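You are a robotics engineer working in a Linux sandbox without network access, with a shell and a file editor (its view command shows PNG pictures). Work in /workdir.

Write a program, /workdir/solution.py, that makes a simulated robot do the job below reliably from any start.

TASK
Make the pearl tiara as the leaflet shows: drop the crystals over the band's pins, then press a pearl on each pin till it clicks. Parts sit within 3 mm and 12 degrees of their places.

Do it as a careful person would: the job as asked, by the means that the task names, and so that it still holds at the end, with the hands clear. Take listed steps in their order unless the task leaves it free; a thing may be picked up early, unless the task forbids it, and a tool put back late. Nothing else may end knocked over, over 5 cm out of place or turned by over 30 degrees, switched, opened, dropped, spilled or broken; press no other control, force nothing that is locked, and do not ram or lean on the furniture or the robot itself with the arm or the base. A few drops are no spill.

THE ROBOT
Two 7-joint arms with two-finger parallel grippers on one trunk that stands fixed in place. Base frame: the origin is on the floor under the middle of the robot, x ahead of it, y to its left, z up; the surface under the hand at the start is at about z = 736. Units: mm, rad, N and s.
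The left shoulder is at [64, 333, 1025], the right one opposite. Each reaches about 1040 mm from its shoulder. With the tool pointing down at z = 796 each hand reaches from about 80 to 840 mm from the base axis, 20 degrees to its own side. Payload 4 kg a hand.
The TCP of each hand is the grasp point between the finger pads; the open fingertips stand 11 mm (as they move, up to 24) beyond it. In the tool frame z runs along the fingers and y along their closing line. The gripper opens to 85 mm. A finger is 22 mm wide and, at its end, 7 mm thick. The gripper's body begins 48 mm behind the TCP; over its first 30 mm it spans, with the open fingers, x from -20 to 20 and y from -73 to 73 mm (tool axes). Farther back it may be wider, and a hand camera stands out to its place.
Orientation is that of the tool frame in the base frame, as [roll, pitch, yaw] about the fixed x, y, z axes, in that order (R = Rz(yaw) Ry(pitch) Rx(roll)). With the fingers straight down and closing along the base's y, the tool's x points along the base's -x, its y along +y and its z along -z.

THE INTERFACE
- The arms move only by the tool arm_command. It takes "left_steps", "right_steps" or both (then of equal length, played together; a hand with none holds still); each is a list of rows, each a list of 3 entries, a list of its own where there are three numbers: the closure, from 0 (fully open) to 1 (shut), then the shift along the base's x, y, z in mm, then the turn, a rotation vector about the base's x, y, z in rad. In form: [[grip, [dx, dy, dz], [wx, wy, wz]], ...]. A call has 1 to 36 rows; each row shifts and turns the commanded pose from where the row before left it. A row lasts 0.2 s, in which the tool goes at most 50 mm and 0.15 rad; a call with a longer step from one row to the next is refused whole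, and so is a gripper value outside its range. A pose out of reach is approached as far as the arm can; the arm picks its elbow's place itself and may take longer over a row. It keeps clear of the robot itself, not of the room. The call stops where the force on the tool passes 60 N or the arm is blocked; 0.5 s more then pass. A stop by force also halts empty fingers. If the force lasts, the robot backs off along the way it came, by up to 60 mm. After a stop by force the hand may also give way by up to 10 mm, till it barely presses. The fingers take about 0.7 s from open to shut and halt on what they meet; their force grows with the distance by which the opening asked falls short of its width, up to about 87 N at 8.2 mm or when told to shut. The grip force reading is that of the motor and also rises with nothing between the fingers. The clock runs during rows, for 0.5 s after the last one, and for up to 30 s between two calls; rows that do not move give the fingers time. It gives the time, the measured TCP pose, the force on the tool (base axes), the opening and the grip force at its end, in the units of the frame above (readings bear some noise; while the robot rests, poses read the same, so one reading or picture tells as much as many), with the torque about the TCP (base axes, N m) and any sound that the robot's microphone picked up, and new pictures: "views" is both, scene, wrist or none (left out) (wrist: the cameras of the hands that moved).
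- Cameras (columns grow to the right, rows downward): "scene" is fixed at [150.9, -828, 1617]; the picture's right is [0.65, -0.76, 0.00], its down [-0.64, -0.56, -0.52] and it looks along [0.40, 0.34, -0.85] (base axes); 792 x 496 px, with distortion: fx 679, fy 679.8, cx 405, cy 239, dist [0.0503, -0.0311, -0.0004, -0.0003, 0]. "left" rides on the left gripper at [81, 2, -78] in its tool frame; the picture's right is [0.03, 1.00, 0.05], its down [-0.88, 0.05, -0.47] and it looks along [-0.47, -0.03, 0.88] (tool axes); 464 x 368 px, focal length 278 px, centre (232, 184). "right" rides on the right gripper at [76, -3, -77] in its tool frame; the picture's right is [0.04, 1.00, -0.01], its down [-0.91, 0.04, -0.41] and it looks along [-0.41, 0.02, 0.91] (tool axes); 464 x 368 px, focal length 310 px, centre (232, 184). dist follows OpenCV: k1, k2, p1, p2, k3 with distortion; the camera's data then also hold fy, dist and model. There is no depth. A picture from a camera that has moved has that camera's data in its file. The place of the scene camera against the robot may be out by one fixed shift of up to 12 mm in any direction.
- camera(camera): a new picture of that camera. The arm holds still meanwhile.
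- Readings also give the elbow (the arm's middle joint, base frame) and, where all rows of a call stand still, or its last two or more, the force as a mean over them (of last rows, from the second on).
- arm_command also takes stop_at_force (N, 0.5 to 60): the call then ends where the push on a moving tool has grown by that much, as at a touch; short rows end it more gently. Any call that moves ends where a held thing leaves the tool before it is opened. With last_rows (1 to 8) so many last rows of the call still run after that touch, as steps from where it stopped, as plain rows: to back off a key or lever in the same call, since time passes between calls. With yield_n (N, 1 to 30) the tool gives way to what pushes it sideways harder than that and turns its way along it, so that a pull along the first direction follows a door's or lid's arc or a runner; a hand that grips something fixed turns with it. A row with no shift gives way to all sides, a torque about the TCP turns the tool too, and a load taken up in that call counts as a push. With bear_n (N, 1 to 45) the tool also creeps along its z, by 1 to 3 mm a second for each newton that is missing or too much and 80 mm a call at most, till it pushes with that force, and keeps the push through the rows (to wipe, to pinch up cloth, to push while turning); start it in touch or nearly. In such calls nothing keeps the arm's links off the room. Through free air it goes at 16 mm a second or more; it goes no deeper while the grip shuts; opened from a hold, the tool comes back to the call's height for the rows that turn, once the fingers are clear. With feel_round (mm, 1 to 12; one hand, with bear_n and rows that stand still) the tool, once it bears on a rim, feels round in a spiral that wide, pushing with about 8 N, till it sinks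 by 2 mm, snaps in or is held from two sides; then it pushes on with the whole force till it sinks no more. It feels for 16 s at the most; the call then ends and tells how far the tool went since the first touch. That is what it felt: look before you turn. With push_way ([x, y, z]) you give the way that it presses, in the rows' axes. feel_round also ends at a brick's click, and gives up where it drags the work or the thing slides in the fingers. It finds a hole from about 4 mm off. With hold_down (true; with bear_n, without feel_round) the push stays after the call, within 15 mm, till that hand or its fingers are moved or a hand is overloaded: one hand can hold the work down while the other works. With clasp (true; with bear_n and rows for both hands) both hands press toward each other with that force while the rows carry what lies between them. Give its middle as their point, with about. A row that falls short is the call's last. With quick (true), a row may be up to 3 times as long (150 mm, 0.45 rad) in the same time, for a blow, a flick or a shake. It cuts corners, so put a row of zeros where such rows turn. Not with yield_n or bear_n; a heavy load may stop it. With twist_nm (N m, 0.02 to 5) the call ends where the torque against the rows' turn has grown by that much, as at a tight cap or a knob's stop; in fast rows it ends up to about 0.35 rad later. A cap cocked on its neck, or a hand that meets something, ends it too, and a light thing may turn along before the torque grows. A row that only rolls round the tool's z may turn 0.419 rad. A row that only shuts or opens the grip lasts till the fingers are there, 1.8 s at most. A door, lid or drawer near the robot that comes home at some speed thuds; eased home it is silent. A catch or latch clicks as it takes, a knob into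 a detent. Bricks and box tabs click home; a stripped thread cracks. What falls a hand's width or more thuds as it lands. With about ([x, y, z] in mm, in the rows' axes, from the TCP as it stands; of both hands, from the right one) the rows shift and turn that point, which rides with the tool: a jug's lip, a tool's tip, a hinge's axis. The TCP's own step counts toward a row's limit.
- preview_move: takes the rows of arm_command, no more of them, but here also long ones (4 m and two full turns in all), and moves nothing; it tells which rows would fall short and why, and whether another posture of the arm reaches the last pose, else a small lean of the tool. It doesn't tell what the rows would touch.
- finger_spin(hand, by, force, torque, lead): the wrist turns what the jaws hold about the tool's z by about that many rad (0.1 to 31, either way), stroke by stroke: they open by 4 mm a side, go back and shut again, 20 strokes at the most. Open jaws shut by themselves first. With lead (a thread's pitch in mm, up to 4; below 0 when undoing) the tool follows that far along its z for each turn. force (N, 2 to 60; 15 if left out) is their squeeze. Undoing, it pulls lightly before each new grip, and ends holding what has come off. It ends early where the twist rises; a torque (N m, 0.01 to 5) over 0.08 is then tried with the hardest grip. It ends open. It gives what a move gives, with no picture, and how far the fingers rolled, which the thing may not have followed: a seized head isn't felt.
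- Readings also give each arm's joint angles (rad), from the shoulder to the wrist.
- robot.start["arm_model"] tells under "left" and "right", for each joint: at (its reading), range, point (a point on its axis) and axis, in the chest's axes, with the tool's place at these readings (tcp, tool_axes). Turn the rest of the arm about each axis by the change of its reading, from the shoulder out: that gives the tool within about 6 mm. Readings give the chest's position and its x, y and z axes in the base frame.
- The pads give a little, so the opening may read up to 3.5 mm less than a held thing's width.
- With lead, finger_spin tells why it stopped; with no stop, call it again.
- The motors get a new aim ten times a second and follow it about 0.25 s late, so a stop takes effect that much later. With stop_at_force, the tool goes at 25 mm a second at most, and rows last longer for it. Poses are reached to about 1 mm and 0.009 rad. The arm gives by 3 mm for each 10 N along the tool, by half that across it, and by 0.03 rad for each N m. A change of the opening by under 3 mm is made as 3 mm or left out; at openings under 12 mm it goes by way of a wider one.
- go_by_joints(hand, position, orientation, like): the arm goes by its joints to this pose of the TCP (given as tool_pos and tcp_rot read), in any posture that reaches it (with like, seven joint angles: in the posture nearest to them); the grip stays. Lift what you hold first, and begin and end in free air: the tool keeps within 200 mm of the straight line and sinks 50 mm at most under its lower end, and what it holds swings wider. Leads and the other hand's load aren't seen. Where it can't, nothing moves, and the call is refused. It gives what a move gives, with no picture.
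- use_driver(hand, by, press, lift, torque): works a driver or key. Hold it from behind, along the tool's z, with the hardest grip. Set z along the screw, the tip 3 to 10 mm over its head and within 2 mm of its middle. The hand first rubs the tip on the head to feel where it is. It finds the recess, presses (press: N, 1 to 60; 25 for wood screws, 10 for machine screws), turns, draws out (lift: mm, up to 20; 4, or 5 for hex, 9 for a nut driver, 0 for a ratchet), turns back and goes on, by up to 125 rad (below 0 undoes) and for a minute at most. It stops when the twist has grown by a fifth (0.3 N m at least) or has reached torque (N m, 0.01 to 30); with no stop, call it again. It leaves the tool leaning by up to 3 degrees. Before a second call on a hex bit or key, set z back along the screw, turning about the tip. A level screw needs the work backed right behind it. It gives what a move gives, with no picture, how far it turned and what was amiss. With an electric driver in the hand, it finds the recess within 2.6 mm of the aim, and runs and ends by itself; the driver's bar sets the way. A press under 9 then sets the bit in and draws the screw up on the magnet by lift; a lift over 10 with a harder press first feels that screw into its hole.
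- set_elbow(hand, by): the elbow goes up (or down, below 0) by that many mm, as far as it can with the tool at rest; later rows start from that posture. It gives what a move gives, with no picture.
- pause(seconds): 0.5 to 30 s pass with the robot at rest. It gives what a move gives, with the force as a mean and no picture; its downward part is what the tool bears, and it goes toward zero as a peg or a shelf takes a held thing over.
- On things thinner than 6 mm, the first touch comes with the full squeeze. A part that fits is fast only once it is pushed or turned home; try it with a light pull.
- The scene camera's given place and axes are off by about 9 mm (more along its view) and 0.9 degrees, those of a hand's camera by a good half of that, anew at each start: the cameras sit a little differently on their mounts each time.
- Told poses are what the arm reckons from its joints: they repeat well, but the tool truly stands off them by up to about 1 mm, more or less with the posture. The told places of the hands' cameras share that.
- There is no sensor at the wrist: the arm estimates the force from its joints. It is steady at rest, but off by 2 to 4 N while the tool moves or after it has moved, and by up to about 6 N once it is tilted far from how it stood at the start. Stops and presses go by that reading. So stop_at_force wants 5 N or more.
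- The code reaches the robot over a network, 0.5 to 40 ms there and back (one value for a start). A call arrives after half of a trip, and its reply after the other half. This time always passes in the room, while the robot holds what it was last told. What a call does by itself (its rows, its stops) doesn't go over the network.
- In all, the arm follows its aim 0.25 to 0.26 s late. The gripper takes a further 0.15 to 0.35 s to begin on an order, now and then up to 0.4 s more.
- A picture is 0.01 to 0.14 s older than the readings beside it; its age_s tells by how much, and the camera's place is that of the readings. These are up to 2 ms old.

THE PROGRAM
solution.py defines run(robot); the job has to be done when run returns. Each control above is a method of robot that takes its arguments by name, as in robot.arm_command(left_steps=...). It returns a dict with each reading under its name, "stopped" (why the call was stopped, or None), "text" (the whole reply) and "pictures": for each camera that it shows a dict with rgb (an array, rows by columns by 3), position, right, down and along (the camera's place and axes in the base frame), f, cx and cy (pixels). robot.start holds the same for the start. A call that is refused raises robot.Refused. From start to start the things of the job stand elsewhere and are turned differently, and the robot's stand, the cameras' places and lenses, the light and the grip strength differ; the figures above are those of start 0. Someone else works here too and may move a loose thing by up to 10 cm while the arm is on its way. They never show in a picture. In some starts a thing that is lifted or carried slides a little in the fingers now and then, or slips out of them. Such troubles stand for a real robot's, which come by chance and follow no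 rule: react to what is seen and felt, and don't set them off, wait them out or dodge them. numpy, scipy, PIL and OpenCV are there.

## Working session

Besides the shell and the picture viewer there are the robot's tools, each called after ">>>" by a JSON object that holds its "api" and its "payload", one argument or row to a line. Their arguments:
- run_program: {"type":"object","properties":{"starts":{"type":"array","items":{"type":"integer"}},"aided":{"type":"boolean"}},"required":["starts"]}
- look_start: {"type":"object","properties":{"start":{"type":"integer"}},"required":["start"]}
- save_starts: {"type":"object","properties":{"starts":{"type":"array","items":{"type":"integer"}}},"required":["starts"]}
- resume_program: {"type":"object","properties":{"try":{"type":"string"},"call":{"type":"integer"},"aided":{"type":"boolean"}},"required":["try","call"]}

Start 0 reads:
time: 0.0
left_tool_pos: [375.5, -14.5, 1019.9]
left_tcp_rot: [3.141, 0.0, 3.138]
left_force: [0.0, 0.0, 0.0]
left_moment: [0.0, 0.0, 0.0]
left_grip_width: 85.2
left_gripper_force: 0.0
left_joint angles: [0.862, 0.4, 0.054, 1.438, -0.021, 1.304, 2.337]
left_elbow: [171.0, 208.9, 1412.1]
right_tool_pos: [437.4, -513.4, 1061.8]
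right_tcp_rot: [-3.141, 0.002, 3.142]
right_force: [0.0, 0.0, 0.0]
right_moment: [0.0, 0.0, 0.0]
right_grip_width: 85.2
right_gripper_force: 0.1
right_joint angles: [0.084, 0.304, 0.742, 1.515, -0.208, 1.401, -2.471]
right_elbow: [190.0, -326.0, 1425.3]
chest position: [-0.0, -0.1, 1024.9]
chest axes: [[1.0, -0.0004, 0.0], [0.0004, 1.0, 0.0], [0.0, 0.0, 1.0]]
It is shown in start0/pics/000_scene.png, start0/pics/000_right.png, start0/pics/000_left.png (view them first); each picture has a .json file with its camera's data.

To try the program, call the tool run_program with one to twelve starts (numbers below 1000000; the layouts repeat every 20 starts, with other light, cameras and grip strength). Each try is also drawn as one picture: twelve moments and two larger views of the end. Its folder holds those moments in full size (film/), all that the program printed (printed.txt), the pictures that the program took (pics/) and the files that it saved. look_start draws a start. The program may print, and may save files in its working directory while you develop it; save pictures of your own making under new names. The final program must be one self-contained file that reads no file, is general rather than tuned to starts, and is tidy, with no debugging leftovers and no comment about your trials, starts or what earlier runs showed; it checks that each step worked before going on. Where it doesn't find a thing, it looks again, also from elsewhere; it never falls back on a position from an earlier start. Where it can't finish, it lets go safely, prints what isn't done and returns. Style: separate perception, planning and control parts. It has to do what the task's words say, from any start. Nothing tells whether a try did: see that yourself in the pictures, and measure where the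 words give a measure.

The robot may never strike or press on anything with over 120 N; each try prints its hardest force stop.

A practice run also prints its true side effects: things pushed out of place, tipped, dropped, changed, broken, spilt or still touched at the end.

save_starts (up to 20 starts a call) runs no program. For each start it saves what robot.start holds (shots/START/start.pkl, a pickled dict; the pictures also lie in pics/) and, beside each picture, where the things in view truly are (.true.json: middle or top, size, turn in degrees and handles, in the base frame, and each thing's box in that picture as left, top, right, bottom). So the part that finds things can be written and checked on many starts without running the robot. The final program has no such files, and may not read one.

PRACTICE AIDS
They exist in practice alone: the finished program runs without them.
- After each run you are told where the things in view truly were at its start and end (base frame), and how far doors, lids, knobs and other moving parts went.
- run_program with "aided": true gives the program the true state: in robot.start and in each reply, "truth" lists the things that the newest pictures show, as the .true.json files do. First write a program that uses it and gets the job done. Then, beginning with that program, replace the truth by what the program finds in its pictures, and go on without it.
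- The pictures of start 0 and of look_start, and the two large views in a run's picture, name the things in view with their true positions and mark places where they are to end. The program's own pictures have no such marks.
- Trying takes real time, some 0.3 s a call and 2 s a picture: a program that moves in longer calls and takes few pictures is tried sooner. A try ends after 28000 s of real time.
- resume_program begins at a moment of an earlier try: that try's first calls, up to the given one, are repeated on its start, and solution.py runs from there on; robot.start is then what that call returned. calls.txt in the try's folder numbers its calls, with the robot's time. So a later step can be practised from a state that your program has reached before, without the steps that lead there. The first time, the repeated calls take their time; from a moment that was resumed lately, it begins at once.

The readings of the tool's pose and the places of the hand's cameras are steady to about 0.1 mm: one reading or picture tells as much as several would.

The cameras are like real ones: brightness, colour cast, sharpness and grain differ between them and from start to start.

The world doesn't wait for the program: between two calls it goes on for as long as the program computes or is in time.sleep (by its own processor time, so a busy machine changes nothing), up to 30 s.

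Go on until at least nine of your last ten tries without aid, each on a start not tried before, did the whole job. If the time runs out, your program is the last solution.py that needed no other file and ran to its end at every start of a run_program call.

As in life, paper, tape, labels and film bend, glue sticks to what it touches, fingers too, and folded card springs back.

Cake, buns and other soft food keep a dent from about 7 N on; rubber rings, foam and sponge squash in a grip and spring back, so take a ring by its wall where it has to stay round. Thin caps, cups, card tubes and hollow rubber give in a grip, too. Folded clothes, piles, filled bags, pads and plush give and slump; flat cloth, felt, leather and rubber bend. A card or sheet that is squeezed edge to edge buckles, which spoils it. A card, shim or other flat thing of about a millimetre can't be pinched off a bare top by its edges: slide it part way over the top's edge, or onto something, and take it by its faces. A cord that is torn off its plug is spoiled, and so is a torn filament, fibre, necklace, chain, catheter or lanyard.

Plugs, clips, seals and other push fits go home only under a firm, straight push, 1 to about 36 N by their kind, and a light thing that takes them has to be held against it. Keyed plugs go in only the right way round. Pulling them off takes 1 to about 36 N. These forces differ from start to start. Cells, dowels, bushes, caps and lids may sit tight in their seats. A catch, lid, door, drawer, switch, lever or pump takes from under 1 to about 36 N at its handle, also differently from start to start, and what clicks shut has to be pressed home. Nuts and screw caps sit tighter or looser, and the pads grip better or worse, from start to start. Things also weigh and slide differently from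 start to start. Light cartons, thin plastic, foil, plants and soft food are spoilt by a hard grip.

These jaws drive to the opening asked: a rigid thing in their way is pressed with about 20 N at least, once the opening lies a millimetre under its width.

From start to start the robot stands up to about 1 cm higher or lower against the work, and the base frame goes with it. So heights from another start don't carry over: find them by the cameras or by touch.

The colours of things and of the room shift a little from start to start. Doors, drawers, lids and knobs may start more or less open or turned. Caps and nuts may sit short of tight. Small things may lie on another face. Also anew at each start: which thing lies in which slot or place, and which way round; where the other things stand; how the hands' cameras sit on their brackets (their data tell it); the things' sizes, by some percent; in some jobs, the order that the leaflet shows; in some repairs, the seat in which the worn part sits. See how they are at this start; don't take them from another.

```bash
cd /workdir && ls -laR . | head -50 && for f in start0/pics/*.json; do echo $f; cat $f; echo; done; nproc; free -g; python3 -c "import cv2, scipy, numpy; print(cv2.__version__, scipy.__version__, numpy.__version__)"
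```

```text
.:
total 16
drwxr-xr-x  4 agent agent 4096 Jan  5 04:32 .
drwxr-xr-x 22 root  root  4096 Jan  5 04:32 ..
drwxr-xr-x  2 agent agent 4096 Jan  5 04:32 pics
drwxr-xr-x  3 agent agent 4096 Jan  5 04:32 start0

./pics:
total 8
drwxr-xr-x 2 agent agent 4096 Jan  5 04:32 .
drwxr-xr-x 4 agent agent 4096 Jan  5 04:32 ..

./start0:
total 12
drwxr-xr-x 3 agent agent 4096 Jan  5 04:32 .
drwxr-xr-x 4 agent agent 4096 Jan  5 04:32 ..
drwxr-xr-x 2 agent agent 4096 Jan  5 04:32 pics

./start0/pics:
total 1140
drwxr-xr-x 2 agent agent   4096 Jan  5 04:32 .
drwxr-xr-x 3 agent agent   4096 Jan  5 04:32 ..
-rw-r--r-- 1 agent agent    196 Jan  1  1970 000_left.json
-rw-r--r-- 1 agent agent 198058 Jan  1  1970 000_left.png
-rw-r--r-- 1 agent agent    196 Jan  1  1970 000_right.json
-rw-r--r-- 1 agent agent 309450 Jan  1  1970 000_right.png
-rw-r--r-- 1 agent agent    277 Jan  1  1970 000_scene.json
-rw-r--r-- 1 agent agent 632835 Jan  1  1970 000_scene.png
start0/pics/000_left.json
{"position": [294.2, -12.1, 1097.7], "right": [-0.028, 0.998, -0.0552], "down": [0.8831, 0.0506, 0.4667], "along": [0.4685, -0.0357, -0.8827], "f": 277.5, "cx": 232.0, "cy": 184.0, "age_s": 0.033}
start0/pics/000_right.json
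{"position": [361.7, -516.7, 1138.2], "right": [-0.0433, 0.999, 0.0052], "down": [0.9126, 0.0374, 0.4071], "along": [0.4064, 0.0225, -0.9135], "f": 310.4, "cx": 232.0, "cy": 184.0, "age_s": 0.046}
start0/pics/000_scene.json
{"position": [150.9, -828.0, 1617.0], "right": [0.6544, -0.7562, 0.0], "down": [-0.6441, -0.5574, -0.5238], "along": [0.3961, 0.3428, -0.8518], "f": 679.0, "cx": 405.0, "cy": 239.0, "fy": 679.8, "dist": [0.0503, -0.0311, -0.0004, -0.0003, 0], "model": "radial", "age_s": 0.046}
2
               total        used        free      shared  buff/cache   available
Mem:               3           0           3           0           0           3
Swap:              0           0           0
4.12.0 1.16.1 2.3.5
```

View /workdir/start0/pics/000_scene.png

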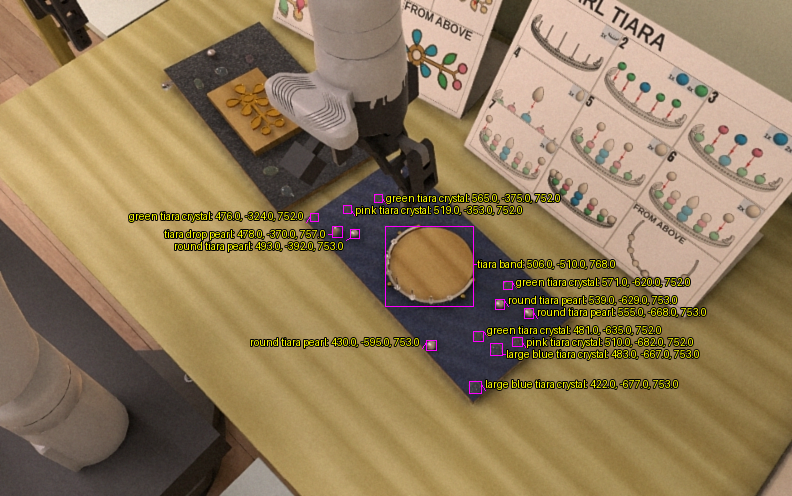

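View /workdir/start0/pics/000_right.png

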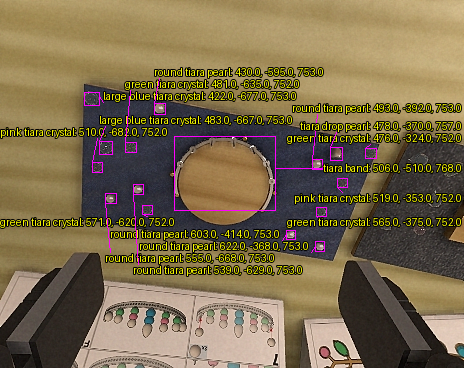

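View /workdir/start0/pics/000_left.png

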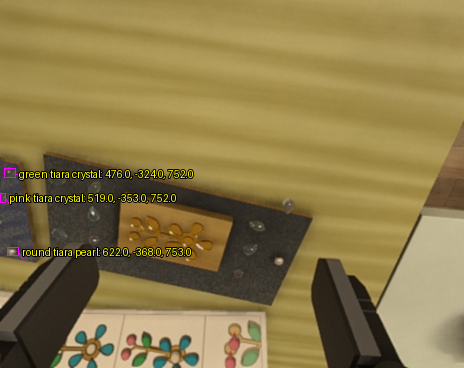

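>>> {"api": "save_starts", "payload": {
  "starts": [0,1,2,3,4,5,6,7,8,9,10,11,12,13,14,15,16,17,18,19]
}}

```text
shots/0: start.pkl, pics/000_scene.true.json, pics/000_right.true.json, pics/000_left.true.json
shots/1: start.pkl, pics/000_scene.true.json, pics/000_right.true.json, pics/000_left.true.json
shots/2: start.pkl, pics/000_scene.true.json, pics/000_right.true.json, pics/000_left.true.json
shots/3: start.pkl, pics/000_scene.true.json, pics/000_right.true.json, pics/000_left.true.json
shots/4: start.pkl, pics/000_scene.true.json, pics/000_right.true.json, pics/000_left.true.json
shots/5: start.pkl, pics/000_scene.true.json, pics/000_right.true.json, pics/000_left.true.json
shots/6: start.pkl, pics/000_scene.true.json, pics/000_right.true.json, pics/000_left.true.json
shots/7: start.pkl, pics/000_scene.true.json, pics/000_right.true.json, pics/000_left.true.json
shots/8: start.pkl, pics/000_scene.true.json, pics/000_right.true.json, pics/000_left.true.json
shots/9: start.pkl, pics/000_scene.true.json, pics/000_right.true.json, pics/000_left.true.json
shots/10: start.pkl, pics/000_scene.true.json, pics/000_right.true.json, pics/000_left.true.json
shots/11: start.pkl, pics/000_scene.true.json, pics/000_right.true.json, pics/000_left.true.json
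shots/12: start.pkl, pics/000_scene.true.json, pics/000_right.true.json, pics/000_left.true.json
shots/13: start.pkl, pics/000_scene.true.json, pics/000_right.true.json, pics/000_left.true.json
shots/14: start.pkl, pics/000_scene.true.json, pics/000_right.true.json, pics/000_left.true.json
shots/15: start.pkl, pics/000_scene.true.json, pics/000_right.true.json, pics/000_left.true.json
shots/16: start.pkl, pics/000_scene.true.json, pics/000_right.true.json, pics/000_left.true.json
shots/17: start.pkl, pics/000_scene.true.json, pics/000_right.true.json, pics/000_left.true.json
shots/18: start.pkl, pics/000_scene.true.json, pics/000_right.true.json, pics/000_left.true.json
shots/19: start.pkl, pics/000_scene.true.json, pics/000_right.true.json, pics/000_left.true.json
```

```bash
cd /workdir && ls -R shots | head -30; cat shots/0/pics/*scene*.true.json
```

```text
shots:
0
1
10
11
12
13
14
15
16
17
18
19
2
3
4
5
6
7
8
9

shots/0:
pics
start.pkl

shots/0/pics:
000_left.json
000_left.png
000_left.true.json
{"time_s": 0.0, "things": [{"name": "green tiara crystal", "centre": [565.0, -375.0, 752.0], "size": [13.0, 13.0, 10.0], "yaw": -177.0, "tilt": 0, "foot_top_z": [747.0, 756.0], "box": [374, 194, 382, 202]}, {"name": "green tiara crystal", "centre": [571.0, -620.0, 752.0], "size": [13.0, 13.0, 10.0], "yaw": 111.0, "tilt": 0, "foot_top_z": [747.0, 756.0], "box": [503, 281, 512, 289]}, {"name": "pink tiara crystal", "centre": [510.0, -682.0, 752.0], "size": [13.0, 13.0, 10.0], "yaw": 65.0, "tilt": 0, "foot_top_z": [747.0, 756.0], "box": [512, 337, 522, 346]}, {"name": "large blue tiara crystal", "centre": [483.0, -667.0, 753.0], "size": [16.0, 16.0, 12.0], "yaw": 92.0, "tilt": 0, "foot_top_z": [747.0, 759.0], "box": [490, 343, 502, 355]}, {"name": "large blue tiara crystal",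 "centre": [422.0, -677.0, 753.0], "size": [16.0, 16.0, 12.0], "yaw": 33.0, "tilt": 0, "foot_top_z": [747.0, 759.0], "box": [469, 381, 481, 393]}, {"name": "green tiara crystal", "centre": [481.0, -635.0, 752.0], "size": [13.0, 13.0, 10.0], "yaw": -10.0, "tilt": 0, "foot_top_z": [747.0, 756.0], "box": [473, 331, 483, 341]}, {"name": "pink tiara crystal", "centre": [519.0, -353.0, 752.0], "size": [13.0, 13.0, 10.0], "yaw": -46.0, "tilt": 0, "foot_top_z": [747.0, 756.0], "box": [343, 205, 351, 213]}, {"name": "green tiara crystal", "centre": [476.0, -324.0, 752.0], "size": [13.0, 13.0, 10.0], "yaw": -145.0, "tilt": 0, "foot_top_z": [747.0, 756.0], "box": [310, 213, 318, 221]}, {"name": "round tiara pearl", "centre": [493.0, -392.0, 753.0], "size": [13.0, 13.0, 12.0], "yaw": -54.0, "tilt": 0, "foot_top_z": [747.0, 759.0], "box": [350, 229, 359, 238]}, {"name": "round tiara pearl", "centre": [603.0, -414.0, 753.0], "size": [13.0, 13.0, 12.0], "yaw": 174.0, "tilt": 0, "foot_top_z": [747.0, 759.0]}, {"name": "round tiara pearl", "centre": [622.0, -368.0, 753.0], "size": [13.0, 13.0, 12.0], "yaw": -105.0, "tilt": 0, "foot_top_z": [747.0, 759.0]}, {"name": "tiara drop pearl", "centre": [478.0, -370.0, 757.0], "size": [15.0, 15.0, 20.0], "yaw": 41.0, "tilt": 0, "foot_top_z": [747.0, 767.0], "box": [332, 226, 342, 237]}, {"name": "round tiara pearl", "centre": [430.0, -595.0, 753.0], "size": [13.0, 13.0, 12.0], "yaw": -140.0, "tilt": 0, "foot_top_z": [747.0, 759.0], "box": [426, 340, 436, 350]}, {"name": "round tiara pearl", "centre": [555.0, -668.0, 753.0], "size": [13.0, 13.0, 12.0], "yaw": 152.0, "tilt": 0, "foot_top_z": [747.0, 759.0], "box": [524, 308, 533, 318]}, {"name": "round tiara pearl", "centre": [539.0, -629.0, 753.0], "size": [13.0, 13.0, 12.0], "yaw": 134.0, "tilt":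 0, "foot_top_z": [747.0, 759.0], "box": [495, 299, 504, 309]}, {"name": "tiara band", "centre": [506.0, -510.0, 768.0], "size": [133.0, 92.0, 42.0], "yaw": -99.0, "tilt": 0, "foot_top_z": [747.0, 789.0], "box": [385, 226, 473, 306]}]}
```

```bash
cd /workdir && mkdir -p tmp && cat > tmp/mont.py <<'E'
import sys, cv2, numpy as np
def mont(files, cols, out, scale=1):
    ims=[cv2.imread(f) if isinstance(f,str) else f for f in files]
    ims=[cv2.resize(i,None,fx=scale,fy=scale,interpolation=cv2.INTER_CUBIC) if scale!=1 else i for i in ims]
    h=max(i.shape[0] for i in ims); w=max(i.shape[1] for i in ims)
    rows=(len(ims)+cols-1)//cols
    M=np.zeros((rows*h,cols*w,3),np.uint8)
    for k,i in enumerate(ims):
        M[(k//cols)*h:(k//cols)*h+i.shape[0],(k%cols)*w:(k%cols)*w+i.shape[1]]=i
    cv2.imwrite(out,M)
if __name__=='__main__':
    mont(sys.argv[4:],int(sys.argv[2]),sys.argv[1],float(sys.argv[3]))
E
python3 tmp/mont.py tmp/a.png 2 1 shots/{0,1,2,3,4,5}/pics/000_scene.png
python3 tmp/mont.py tmp/b.png 2 1 shots/{6,7,8,9,10,11}/pics/000_scene.png
python3 tmp/mont.py tmp/c.png 2 1 shots/{12,13,14,15,16,17,18,19}/pics/000_scene.png
python3 - <<'E'
import pickle, json, numpy as np, collections
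s=pickle.load(open('shots/0/start.pkl','rb'))
for k,v in s.items():
    if k=='pictures':
        for c,p in v.items(): print(c,{a:(b if a!='rgb' else b.shape) for a,b in p.items()})
    else: print(k,repr(v)[:1500])
for i in range(20):
    s=pickle.load(open(f'shots/{i}/start.pkl','rb'))
    t=json.load(open(f'shots/{i}/pics/000_scene.true.json'))['things']
    b=[x for x in t if 'band' in x['name']]
    print(i,s['left_tool_pos'],s['right_tool_pos'],[(x['centre'],x['size'],x['yaw'],x['foot_top_z']) for x in b])
    print('    ',dict(collections.Counter((x['name'].replace('tiara ',''),tuple(x['size'][1:]),x['tilt']) for x in t if 'band' not in x['name'])))
E
```

```text
stopped None
text 'time: 0.0\nleft_tool_pos: [375.5, -14.5, 1019.9]\nleft_tcp_rot: [3.141, 0.0, 3.138]\nleft_force: [0.0, 0.0, 0.0]\nleft_moment: [0.0, 0.0, 0.0]\nleft_grip_width: 85.2\nleft_gripper_force: 0.0\nleft_joint angles: [0.862, 0.4, 0.054, 1.438, -0.021, 1.304, 2.337]\nleft_elbow: [171.0, 208.9, 1412.1]\nright_tool_pos: [437.4, -513.4, 1061.8]\nright_tcp_rot: [-3.141, 0.002, 3.142]\nright_force: [0.0, 0.0, 0.0]\nright_moment: [0.0, 0.0, 0.0]\nright_grip_width: 85.2\nright_gripper_force: 0.1\nright_joint angles: [0.084, 0.304, 0.742, 1.515, -0.208, 1.401, -2.471]\nright_elbow: [190.0, -326.0, 1425.3]\nchest position: [-0.0, -0.1, 1024.9]\nchest axes: [[1.0, -0.0004, 0.0], [0.0004, 1.0, 0.0], [0.0, 0.0, 1.0]]'
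time 0.0
left_tool_pos [375.5, -14.5, 1019.9]
left_tcp_rot [3.141, 0.0, 3.138]
left_force [0.0, 0.0, 0.0]
left_moment [0.0, 0.0, 0.0]
left_grip_width 85.2
left_gripper_force 0.0
left_joint angles [0.862, 0.4, 0.054, 1.438, -0.021, 1.304, 2.337]
left_elbow [171.0, 208.9, 1412.1]
right_tool_pos [437.4, -513.4, 1061.8]
right_tcp_rot [-3.141, 0.002, 3.142]
right_force [0.0, 0.0, 0.0]
right_moment [0.0, 0.0, 0.0]
right_grip_width 85.2
right_gripper_force 0.1
right_joint angles [0.084, 0.304, 0.742, 1.515, -0.208, 1.401, -2.471]
right_elbow [190.0, -326.0, 1425.3]
chest position [-0.0, -0.1, 1024.9]
chest axes [[1.0, -0.0004, 0.0], [0.0004, 1.0, 0.0], [0.0, 0.0, 1.0]]
scene {'position': array([ 150.9, -828. , 1617. ]), 'right': array([ 0.6544, -0.7562,  0.    ]), 'down': array([-0.6441, -0.5574, -0.5238]), 'along': array([ 0.3961,  0.3428, -0.8518]), 'f': 679.0, 'cx': 405.0, 'cy': 239.0, 'fy': 679.8, 'dist': array([ 0.0503, -0.0311, -0.0004, -0.0003,  0.    ]), 'model': 'radial', 'age_s': 0.046, 'rgb': (496, 792, 3)}
right {'position': array([ 361.7, -516.7, 1138.2]), 'right': array([-0.0433,  0.999 ,  0.0052]), 'down': array([0.9126, 0.0374, 0.4071]), 'along': array([ 0.4064,  0.0225, -0.9135]), 'f': 310.4, 'cx': 232.0, 'cy': 184.0, 'age_s': 0.046, 'rgb': (368, 464, 3)}
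left {'position': array([ 294.2,  -12.1, 1097.7]), 'right': array([-0.028 ,  0.998 , -0.0552]), 'down': array([0.8831, 0.0506, 0.4667]), 'along': array([ 0.4685, -0.0357, -0.8827]), 'f': 277.5, 'cx': 232.0, 'cy': 184.0, 'age_s': 0.033, 'rgb': (368, 464, 3)}
arm_model {'left': {'at': [0.86219, 0.39898, 0.05393, 1.43885, -0.02164, 1.30428, 2.33717], 'range': [[-3.05433, 3.05433], [-2.19911, 2.19911], [-3.05433, 3.05433], [0.03491, 2.53073], [-3.05433, 3.05433], [-2.04204, 2.04204], [-3.05433, 3.05433]], 'point': [[60.0, 330.0, -128.4], [64.1, 333.5, 0.0], [122.1, 275.6, 193.9], [170.7, 209.2, 387.6], [305.2, 59.6, 332.6], [375.7, -14.3, 304.7], [375.6, -14.4, 137.2]], 'axis': [[0.0, 0.0, -1.0], [0.7593, 0.6508, 0.0], [0.2528, -0.2949, 0.9215], [0.7258, 0.6876, 0.021], [0.6675, -0.6966, -0.2633], [0.722, 0.6919, 0.0001], [0.0001, 0.0, -1.0]], 'slides': [False, False, False, False, False, False, False], 'tcp': [375.6, -14.4, -4.8], 'tool_axes': [[-1.0, 0.0023, -0.0001], [0.0023, 1.0, 0.0], [0.0001, 0.0, -1.0]]}, 'right': {'at': [0.08465, 0.30404, 0.74246, 1.51512, -0.207, 1.40132, -2.47086], 'range': [[-3.05433, 3.05433], [-2.19911, 2.19911], [-3.05433, 3.05433], [0.03491, 2.53073], [-3.05433, 3.05433], [-2.04204, 2.04204], [-3.05433, 3.05433]], 'point': [[60.0, -330.0, -128.4], [60.5, -335.4, 0.0], [123.8, -336.4, 200.7], [190.2, -326.0, 400.2], [355.1, -448.5, 364.1], [437.1, -513.2, 346.4], [437.4, -513.2, 178.9]], 'axis': [[0.0, 0.0, 1.0], [-0.0845, 0.9964, 0.0], [-0.2983, -0.0253, -0.9541], [0.5805, 0.7887, -0.2024], [-0.7731, 0.6119, 0.1671], [0.6207, 0.7841, 0.0002], [-0.0013, 0.0008, 1.0]], 'slides': [False, False, False, False, False, False, False], 'tcp': [437.6, -513.3, 36.9], 'tool_axes': [[-1.0, -0.0012, -0.0013], [-0.0012, 1.0, 
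0 [375.5, -14.5, 1019.9] [437.4, -513.4, 1061.8] [([506.0, -510.0, 768.0], [133.0, 92.0, 42.0], -99.0, [747.0, 789.0])]
     {('green crystal', (13.0, 10.0), 0): 4, ('pink crystal', (13.0, 10.0), 0): 2, ('large blue crystal', (16.0, 12.0), 0): 2, ('round pearl', (13.0, 12.0), 0): 6, ('drop pearl', (15.0, 20.0), 0): 1}
1 [376.4, -5.0, 1045.7] [435.1, -527.3, 1080.8] []
     {('green crystal', (13.0, 10.0), 0): 4, ('pink crystal', (13.0, 10.0), 0): 2, ('large blue crystal', (16.0, 13.0), 0): 2, ('round pearl', (14.0, 12.0), 0): 6, ('drop pearl', (16.0, 21.0), 0): 1, ('green leaf stone', (12.0, 10.0), 0): 1}
2 [454.8, -67.2, 1097.3] [462.3, -483.1, 1066.2] [([641.0, -453.0, 773.0], [132.0, 91.0, 42.0], -73.0, [752.0, 793.0])]
     {('green crystal', (13.0, 9.0), 0): 4, ('pink crystal', (13.0, 9.0), 0): 2, ('large blue crystal', (16.0, 12.0), 0): 2, ('round pearl', (13.0, 12.0), 0): 6, ('drop pearl', (15.0, 20.0), 0): 1}
3 [376.3, 0.5, 1005.8] [299.6, -453.4, 1084.4] []
     {('green crystal', (13.0, 9.0), 0): 4, ('pink crystal', (13.0, 9.0), 0): 2, ('large blue crystal', (16.0, 12.0), 0): 2, ('round pearl', (13.0, 12.0), 0): 6, ('drop pearl', (15.0, 20.0), 0): 1, ('green leaf stone', (12.0, 10.0), 0): 1}
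4 [455.7, -63.1, 1097.4] [518.7, -545.0, 987.9] [([589.0, -507.0, 772.0], [130.0, 89.0, 41.0], -77.0, [751.0, 792.0])]
     {('green crystal', (13.0, 9.0), 0): 4, ('pink crystal', (13.0, 9.0), 0): 2, ('large blue crystal', (15.0, 12.0), 0): 2, ('round pearl', (13.0, 12.0), 0): 6, ('drop pearl', (15.0, 20.0), 0): 1}
5 [450.8, -89.6, 1085.0] [437.5, -602.1, 1069.9] []
     {('green crystal', (13.0, 10.0), 0): 4, ('pink crystal', (13.0, 10.0), 0): 2, ('large blue crystal', (16.0, 13.0), 0): 2, ('round pearl', (14.0, 12.0), 0): 6, ('drop pearl', (16.0, 21.0), 0): 1, ('brooch frame', (73.0, 10.0), 0): 1}
6 [374.4, -35.1, 1028.7] [357.5, -529.8, 1007.4] [([516.0, -517.0, 768.0], [136.0, 93.0, 43.0], -99.0, [746.0, 789.0])]
     {('green crystal', (13.0, 10.0), 0): 4, ('pink crystal', (13.0, 10.0), 0): 2, ('large blue crystal', (16.0, 13.0), 0): 2, ('round pearl', (14.0, 12.0), 0): 6, ('drop pearl', (15.0, 21.0), 0): 1}
7 [543.4, -6.9, 1080.4] [463.6, -498.2, 1096.6] []
     {('green crystal', (13.0, 9.0), 0): 4, ('pink crystal', (13.0, 9.0), 0): 2, ('large blue crystal', (16.0, 12.0), 0): 2, ('round pearl', (13.0, 12.0), 0): 6, ('drop pearl', (15.0, 20.0), 0): 1, ('blue petal stone', (14.0, 10.0), 0): 1}
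8 [373.2, -45.2, 1018.4] [448.7, -493.3, 1033.2] []
     {('green crystal', (13.0, 9.0), 0): 4, ('pink crystal', (13.0, 9.0), 0): 2, ('large blue crystal', (15.0, 12.0), 0): 2, ('round pearl', (13.0, 12.0), 0): 6, ('drop pearl', (15.0, 20.0), 0): 1, ('green leaf stone', (12.0, 10.0), 0): 1}
9 [376.1, -14.4, 998.6] [410.9, -423.0, 1084.2] []
     {('green crystal', (13.0, 9.0), 0): 4, ('pink crystal', (13.0, 9.0), 0): 2, ('large blue crystal', (16.0, 12.0), 0): 2, ('round pearl', (13.0, 12.0), 0): 6, ('drop pearl', (15.0, 20.0), 0): 1, ('green leaf stone', (12.0, 10.0), 0): 1}
10 [451.5, -86.4, 1083.4] [398.8, -548.9, 1070.9] []
     {('green crystal', (13.0, 10.0), 0): 4, ('pink crystal', (13.0, 10.0), 0): 2, ('large blue crystal', (16.0, 13.0), 0): 2, ('round pearl', (14.0, 12.0), 0): 6, ('drop pearl', (16.0, 21.0), 0): 1, ('blue petal stone', (14.0, 10.0), 0): 1}
11 [453.9, -75.6, 1093.9] [384.9, -428.6, 1051.6] []
     {('green crystal', (13.0, 10.0), 0): 4, ('pink crystal', (13.0, 10.0), 0): 2, ('large blue crystal', (16.0, 13.0), 0): 2, ('round pearl', (14.0, 12.0), 0): 6, ('drop pearl', (16.0, 21.0), 0): 1, ('blue petal stone', (14.0, 10.0), 0): 1}
12 [541.7, -43.7, 1062.3] [415.3, -509.1, 1105.9] []
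     {('green crystal', (13.0, 10.0), 0): 4, ('pink crystal', (13.0, 10.0), 0): 2, ('large blue crystal', (16.0, 12.0), 0): 2, ('round pearl', (13.0, 12.0), 0): 6, ('drop pearl', (15.0, 21.0), 0): 1, ('brooch frame', (73.0, 10.0), 0): 1}
13 [375.4, -2.2, 1041.8] [466.7, -590.0, 1044.9] []
     {('green crystal', (13.0, 9.0), 0): 4, ('pink crystal', (13.0, 9.0), 0): 2, ('large blue crystal', (15.0, 12.0), 0): 2, ('round pearl', (13.0, 12.0), 0): 6, ('drop pearl', (15.0, 20.0), 0): 1, ('green leaf stone', (12.0, 10.0), 0): 1}
14 [542.7, -5.6, 1065.5] [425.6, -585.9, 999.4] [([536.0, -503.0, 772.0], [138.0, 95.0, 44.0], -93.0, [750.0, 793.0])]
     {('green crystal', (13.0, 10.0), 0): 4, ('pink crystal', (13.0, 10.0), 0): 2, ('large blue crystal', (16.0, 13.0), 0): 2, ('round pearl', (14.0, 12.0), 0): 6, ('drop pearl', (16.0, 21.0), 0): 1}
15 [452.1, -84.1, 1051.5] [429.5, -598.8, 1041.6] []
     {('green crystal', (13.0, 9.0), 0): 4, ('pink crystal', (13.0, 9.0), 0): 2, ('large blue crystal', (15.0, 12.0), 0): 2, ('round pearl', (13.0, 12.0), 0): 6, ('drop pearl', (15.0, 20.0), 0): 1, ('brooch frame', (73.0, 10.0), 0): 1}
16 [453.4, -78.8, 1091.4] [453.9, -469.0, 1092.2] []
     {('green crystal', (13.0, 10.0), 0): 4, ('pink crystal', (13.0, 10.0), 0): 2, ('large blue crystal', (16.0, 12.0), 0): 2, ('round pearl', (13.0, 12.0), 0): 6, ('drop pearl', (15.0, 21.0), 0): 1, ('blue petal stone', (14.0, 10.0), 0): 1}
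17 [373.1, -47.9, 1058.3] [433.9, -514.5, 1089.3] []
     {('green crystal', (13.0, 10.0), 0): 4, ('pink crystal', (13.0, 10.0), 0): 2, ('large blue crystal', (16.0, 13.0), 0): 2, ('round pearl', (14.0, 12.0), 0): 6, ('drop pearl', (16.0, 21.0), 0): 1, ('green leaf stone', (12.0, 10.0), 0): 1}
18 [454.5, -74.3, 1095.4] [449.9, -563.3, 991.5] [([551.0, -467.0, 773.0], [140.0, 96.0, 44.0], -90.0, [751.0, 795.0])]
     {('green crystal', (14.0, 10.0), 0): 4, ('pink crystal', (14.0, 10.0), 0): 2, ('large blue crystal', (17.0, 13.0), 0): 2, ('round pearl', (14.0, 13.0), 0): 6, ('drop pearl', (16.0, 22.0), 0): 1}
19 [374.9, -27.7, 1020.3] [443.1, -574.2, 1075.4] []
     {('green crystal', (13.0, 10.0), 0): 4, ('pink crystal', (13.0, 10.0), 0): 2, ('large blue crystal', (16.0, 13.0), 0): 2, ('round pearl', (13.0, 12.0), 0): 6, ('drop pearl', (15.0, 21.0), 0): 1, ('green leaf stone', (12.0, 10.0), 0): 1}
```

View /workdir/tmp/a.png

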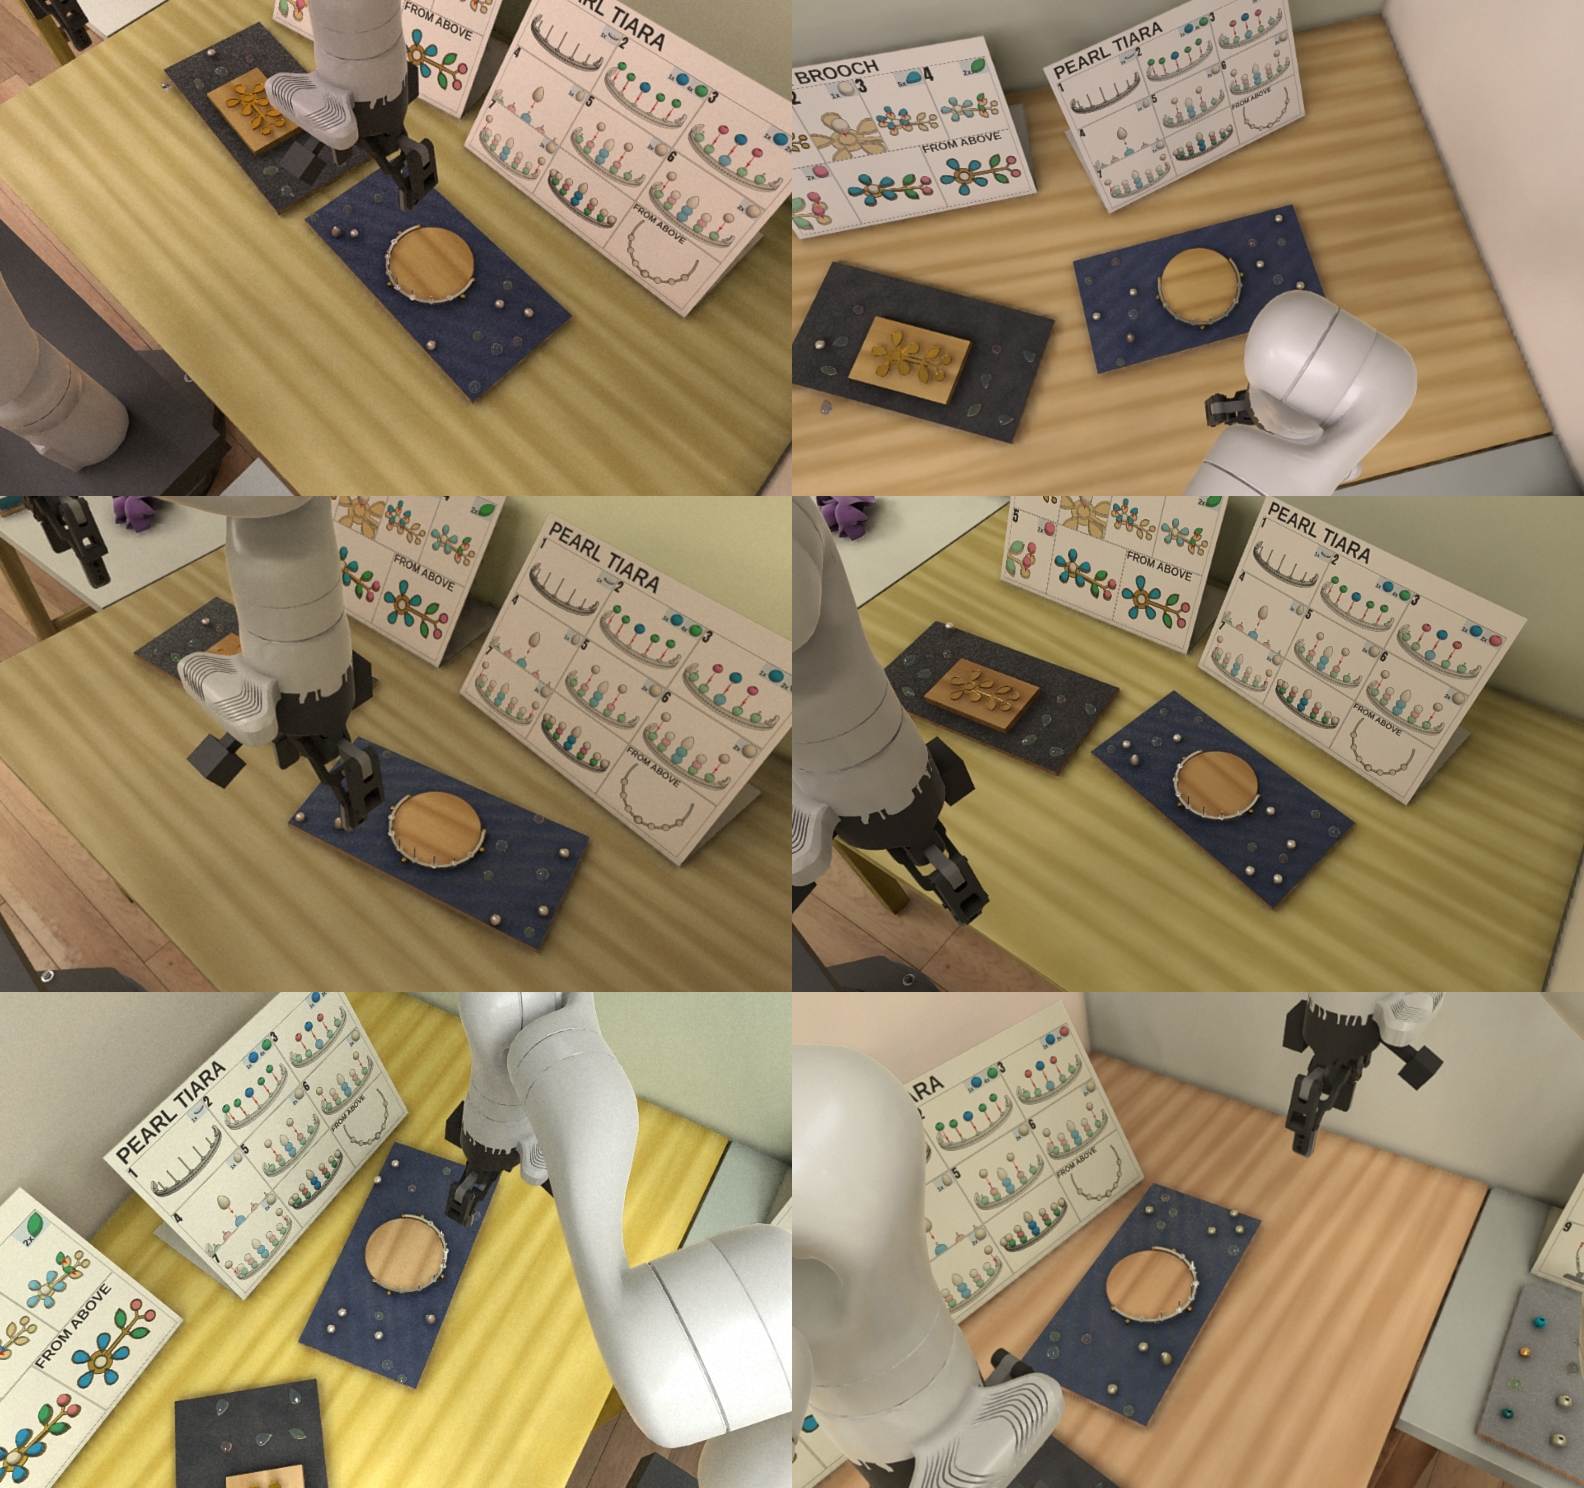

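View /workdir/tmp/c.png

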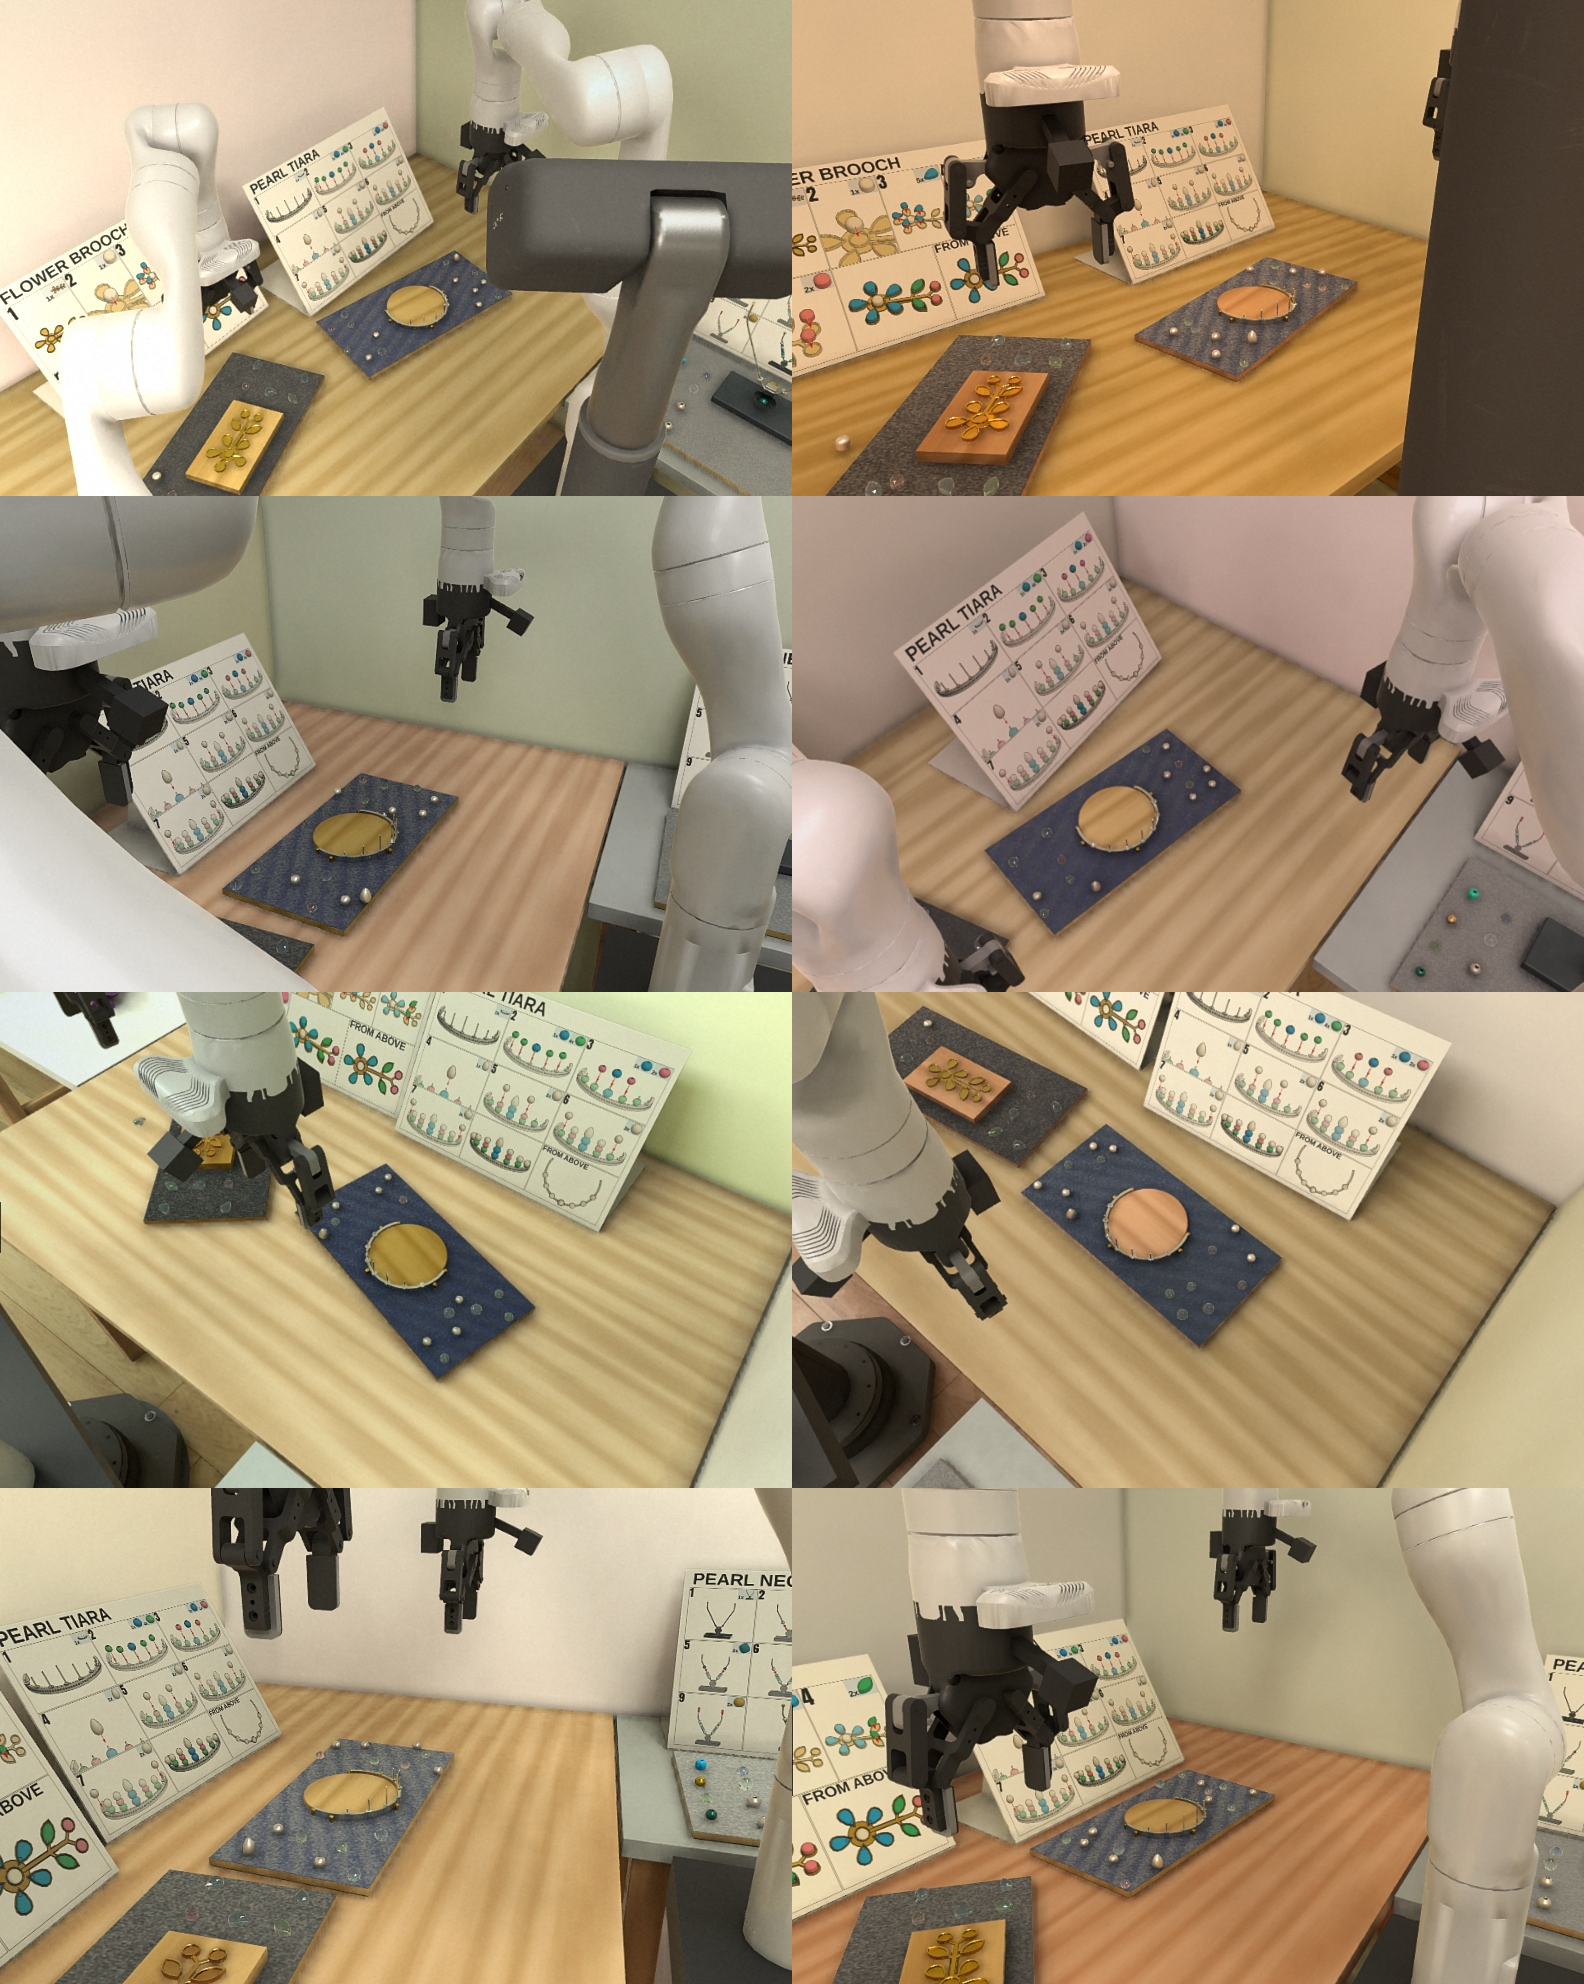

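```bash
cd /workdir && python3 tmp/mont.py tmp/d.png 4 1 shots/{0..19}/pics/000_right.png; python3 - <<'E'
import pickle, json, numpy as np
from scipy.spatial.transform import Rotation as R
np.set_printoptions(precision=3,suppress=True,linewidth=200)
for i in range(20):
    s=pickle.load(open(f'shots/{i}/start.pkl','rb'))
    o=[]
    for h in ('right','left'):
        p=s['pictures'][h]; Rt=R.from_euler('xyz',s[h+'_tcp_rot']).as_matrix()
        o+=[np.round(Rt.T@(p['position']-s[h+'_tool_pos']),1),Rt.T@p['along'],p['f'],p['rgb'].shape[:2],p.get('dist')]
    b=[x for c in ('scene','right','left') for x in json.load(open(f'shots/{i}/pics/000_{c}.true.json'))['things'] if 'band' in x['name']][:1]
    print(i,*o,[(x['centre'],x['size'],x['yaw']) for x in b])
E
```

```text
0 [ 75.5  -3.3 -76.5] [-0.405  0.023  0.914] 310.4 (368, 464) None [ 81.3   2.2 -77.8] [-0.469 -0.035  0.883] 277.5 (368, 464) None [([506.0, -510.0, 768.0], [133.0, 92.0, 42.0], -99.0)]
1 [ 77.4  -0.3 -77. ] [-0.355 -0.022  0.934] 273.7 (368, 464) None [ 74.7   5.2 -75.5] [-0.4    0.01   0.917] 255.1 (368, 464) None []
2 [ 80.8  -3.2 -75.6] [-0.404 -0.053  0.913] 297.8 (368, 464) None [ 77.9   0.1 -79.9] [-0.446  0.048  0.894] 254.0 (368, 464) None [([641.0, -453.0, 773.0], [132.0, 91.0, 42.0], -73.0)]
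3 [ 86.   -0.7 -81.1] [-0.443  0.016  0.896] 298.6 (368, 464) None [ 79.   -1.  -79.6] [-0.451 -0.063  0.89 ] 291.1 (368, 464) None []
4 [ 82.    5.3 -79.8] [-0.424 -0.015  0.906] 252.4 (368, 464) None [ 82.8  -3.3 -77.4] [-0.487 -0.021  0.873] 303.5 (368, 464) None [([589.0, -507.0, 772.0], [130.0, 89.0, 41.0], -77.0)]
5 [ 76.5  -5.4 -77.6] [-0.429  0.061  0.901] 292.1 (368, 464) None [ 78.1  -4.5 -74.6] [-0.429  0.046  0.902] 250.3 (368, 464) None []
6 [ 82.2   4.  -75.3] [-0.482  0.043  0.875] 295.2 (368, 464) None [ 77.3  -1.6 -77.5] [-0.461 -0.056  0.886] 298.4 (368, 464) None [([516.0, -517.0, 768.0], [136.0, 93.0, 43.0], -99.0)]
7 [ 86.7   3.6 -81.5] [-0.401  0.029  0.916] 311.3 (368, 464) None [ 75.3  -5.9 -76.2] [-0.414  0.001  0.91 ] 282.9 (368, 464) None []
8 [ 80.7   4.9 -80.5] [-0.392 -0.039  0.919] 260.8 (368, 464) None [ 80.7  -4.9 -74.3] [-0.39  -0.003  0.921] 296.3 (368, 464) None []
9 [ 75.3   3.8 -74.7] [-0.384  0.052  0.922] 267.3 (368, 464) None [ 78.1   0.9 -74.8] [-0.447  0.049  0.893] 296.1 (368, 464) None []
10 [ 82.2   1.9 -75.6] [-0.45  -0.036  0.892] 290.3 (368, 464) None [ 79.6  -6.2 -75.4] [-0.378 -0.053  0.924] 260.0 (368, 464) None []
11 [ 78.7  -0.1 -75.8] [-0.452 -0.006  0.892] 272.9 (368, 464) None [ 77.2  -4.5 -80.6] [-0.431  0.067  0.9  ] 258.5 (368, 464) None []
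12 [ 80.7   1.9 -74.6] [-0.433 -0.054  0.9  ] 257.8 (368, 464) None [ 84.8  -4.4 -79.7] [-0.402  0.04   0.915] 288.3 (368, 464) None []
13 [ 78.1   4.9 -75.3] [-0.467  0.068  0.882] 263.8 (368, 464) None [ 75.8  -1.7 -75.8] [-0.475  0.018  0.88 ] 268.2 (368, 464) None []
14 [ 86.2   1.  -80.3] [-0.365 -0.063  0.929] 266.1 (368, 464) None [ 83.1  -4.5 -80.2] [-0.411 -0.053  0.91 ] 312.8 (368, 464) None [([536.0, -503.0, 772.0], [138.0, 95.0, 44.0], -93.0)]
15 [ 81.9   1.7 -78.1] [-0.404 -0.019  0.915] 267.2 (368, 464) None [ 77.3   1.4 -77.4] [-0.413  0.005  0.911] 292.8 (368, 464) None []
16 [ 84.    2.9 -78.8] [-0.489 -0.054  0.871] 275.7 (368, 464) None [ 75.7  -0.3 -78.6] [-0.44   0.049  0.897] 260.0 (368, 464) None []
17 [ 82.8  -3.6 -75.1] [-0.405 -0.049  0.913] 303.1 (368, 464) None [ 82.5  -3.8 -78.9] [-0.479  0.035  0.877] 262.6 (368, 464) None []
18 [ 78.6  -2.6 -76.5] [-0.502  0.035  0.864] 287.7 (368, 464) None [ 78.7  -2.6 -74.5] [-0.468 -0.06   0.882] 264.6 (368, 464) None [([551.0, -467.0, 773.0], [140.0, 96.0, 44.0], -90.0)]
19 [ 82.1  -0.3 -75.4] [-0.464 -0.014  0.886] 290.5 (368, 464) None [ 80.2   5.6 -80.5] [-0.471 -0.053  0.881] 255.7 (368, 464) None []
```

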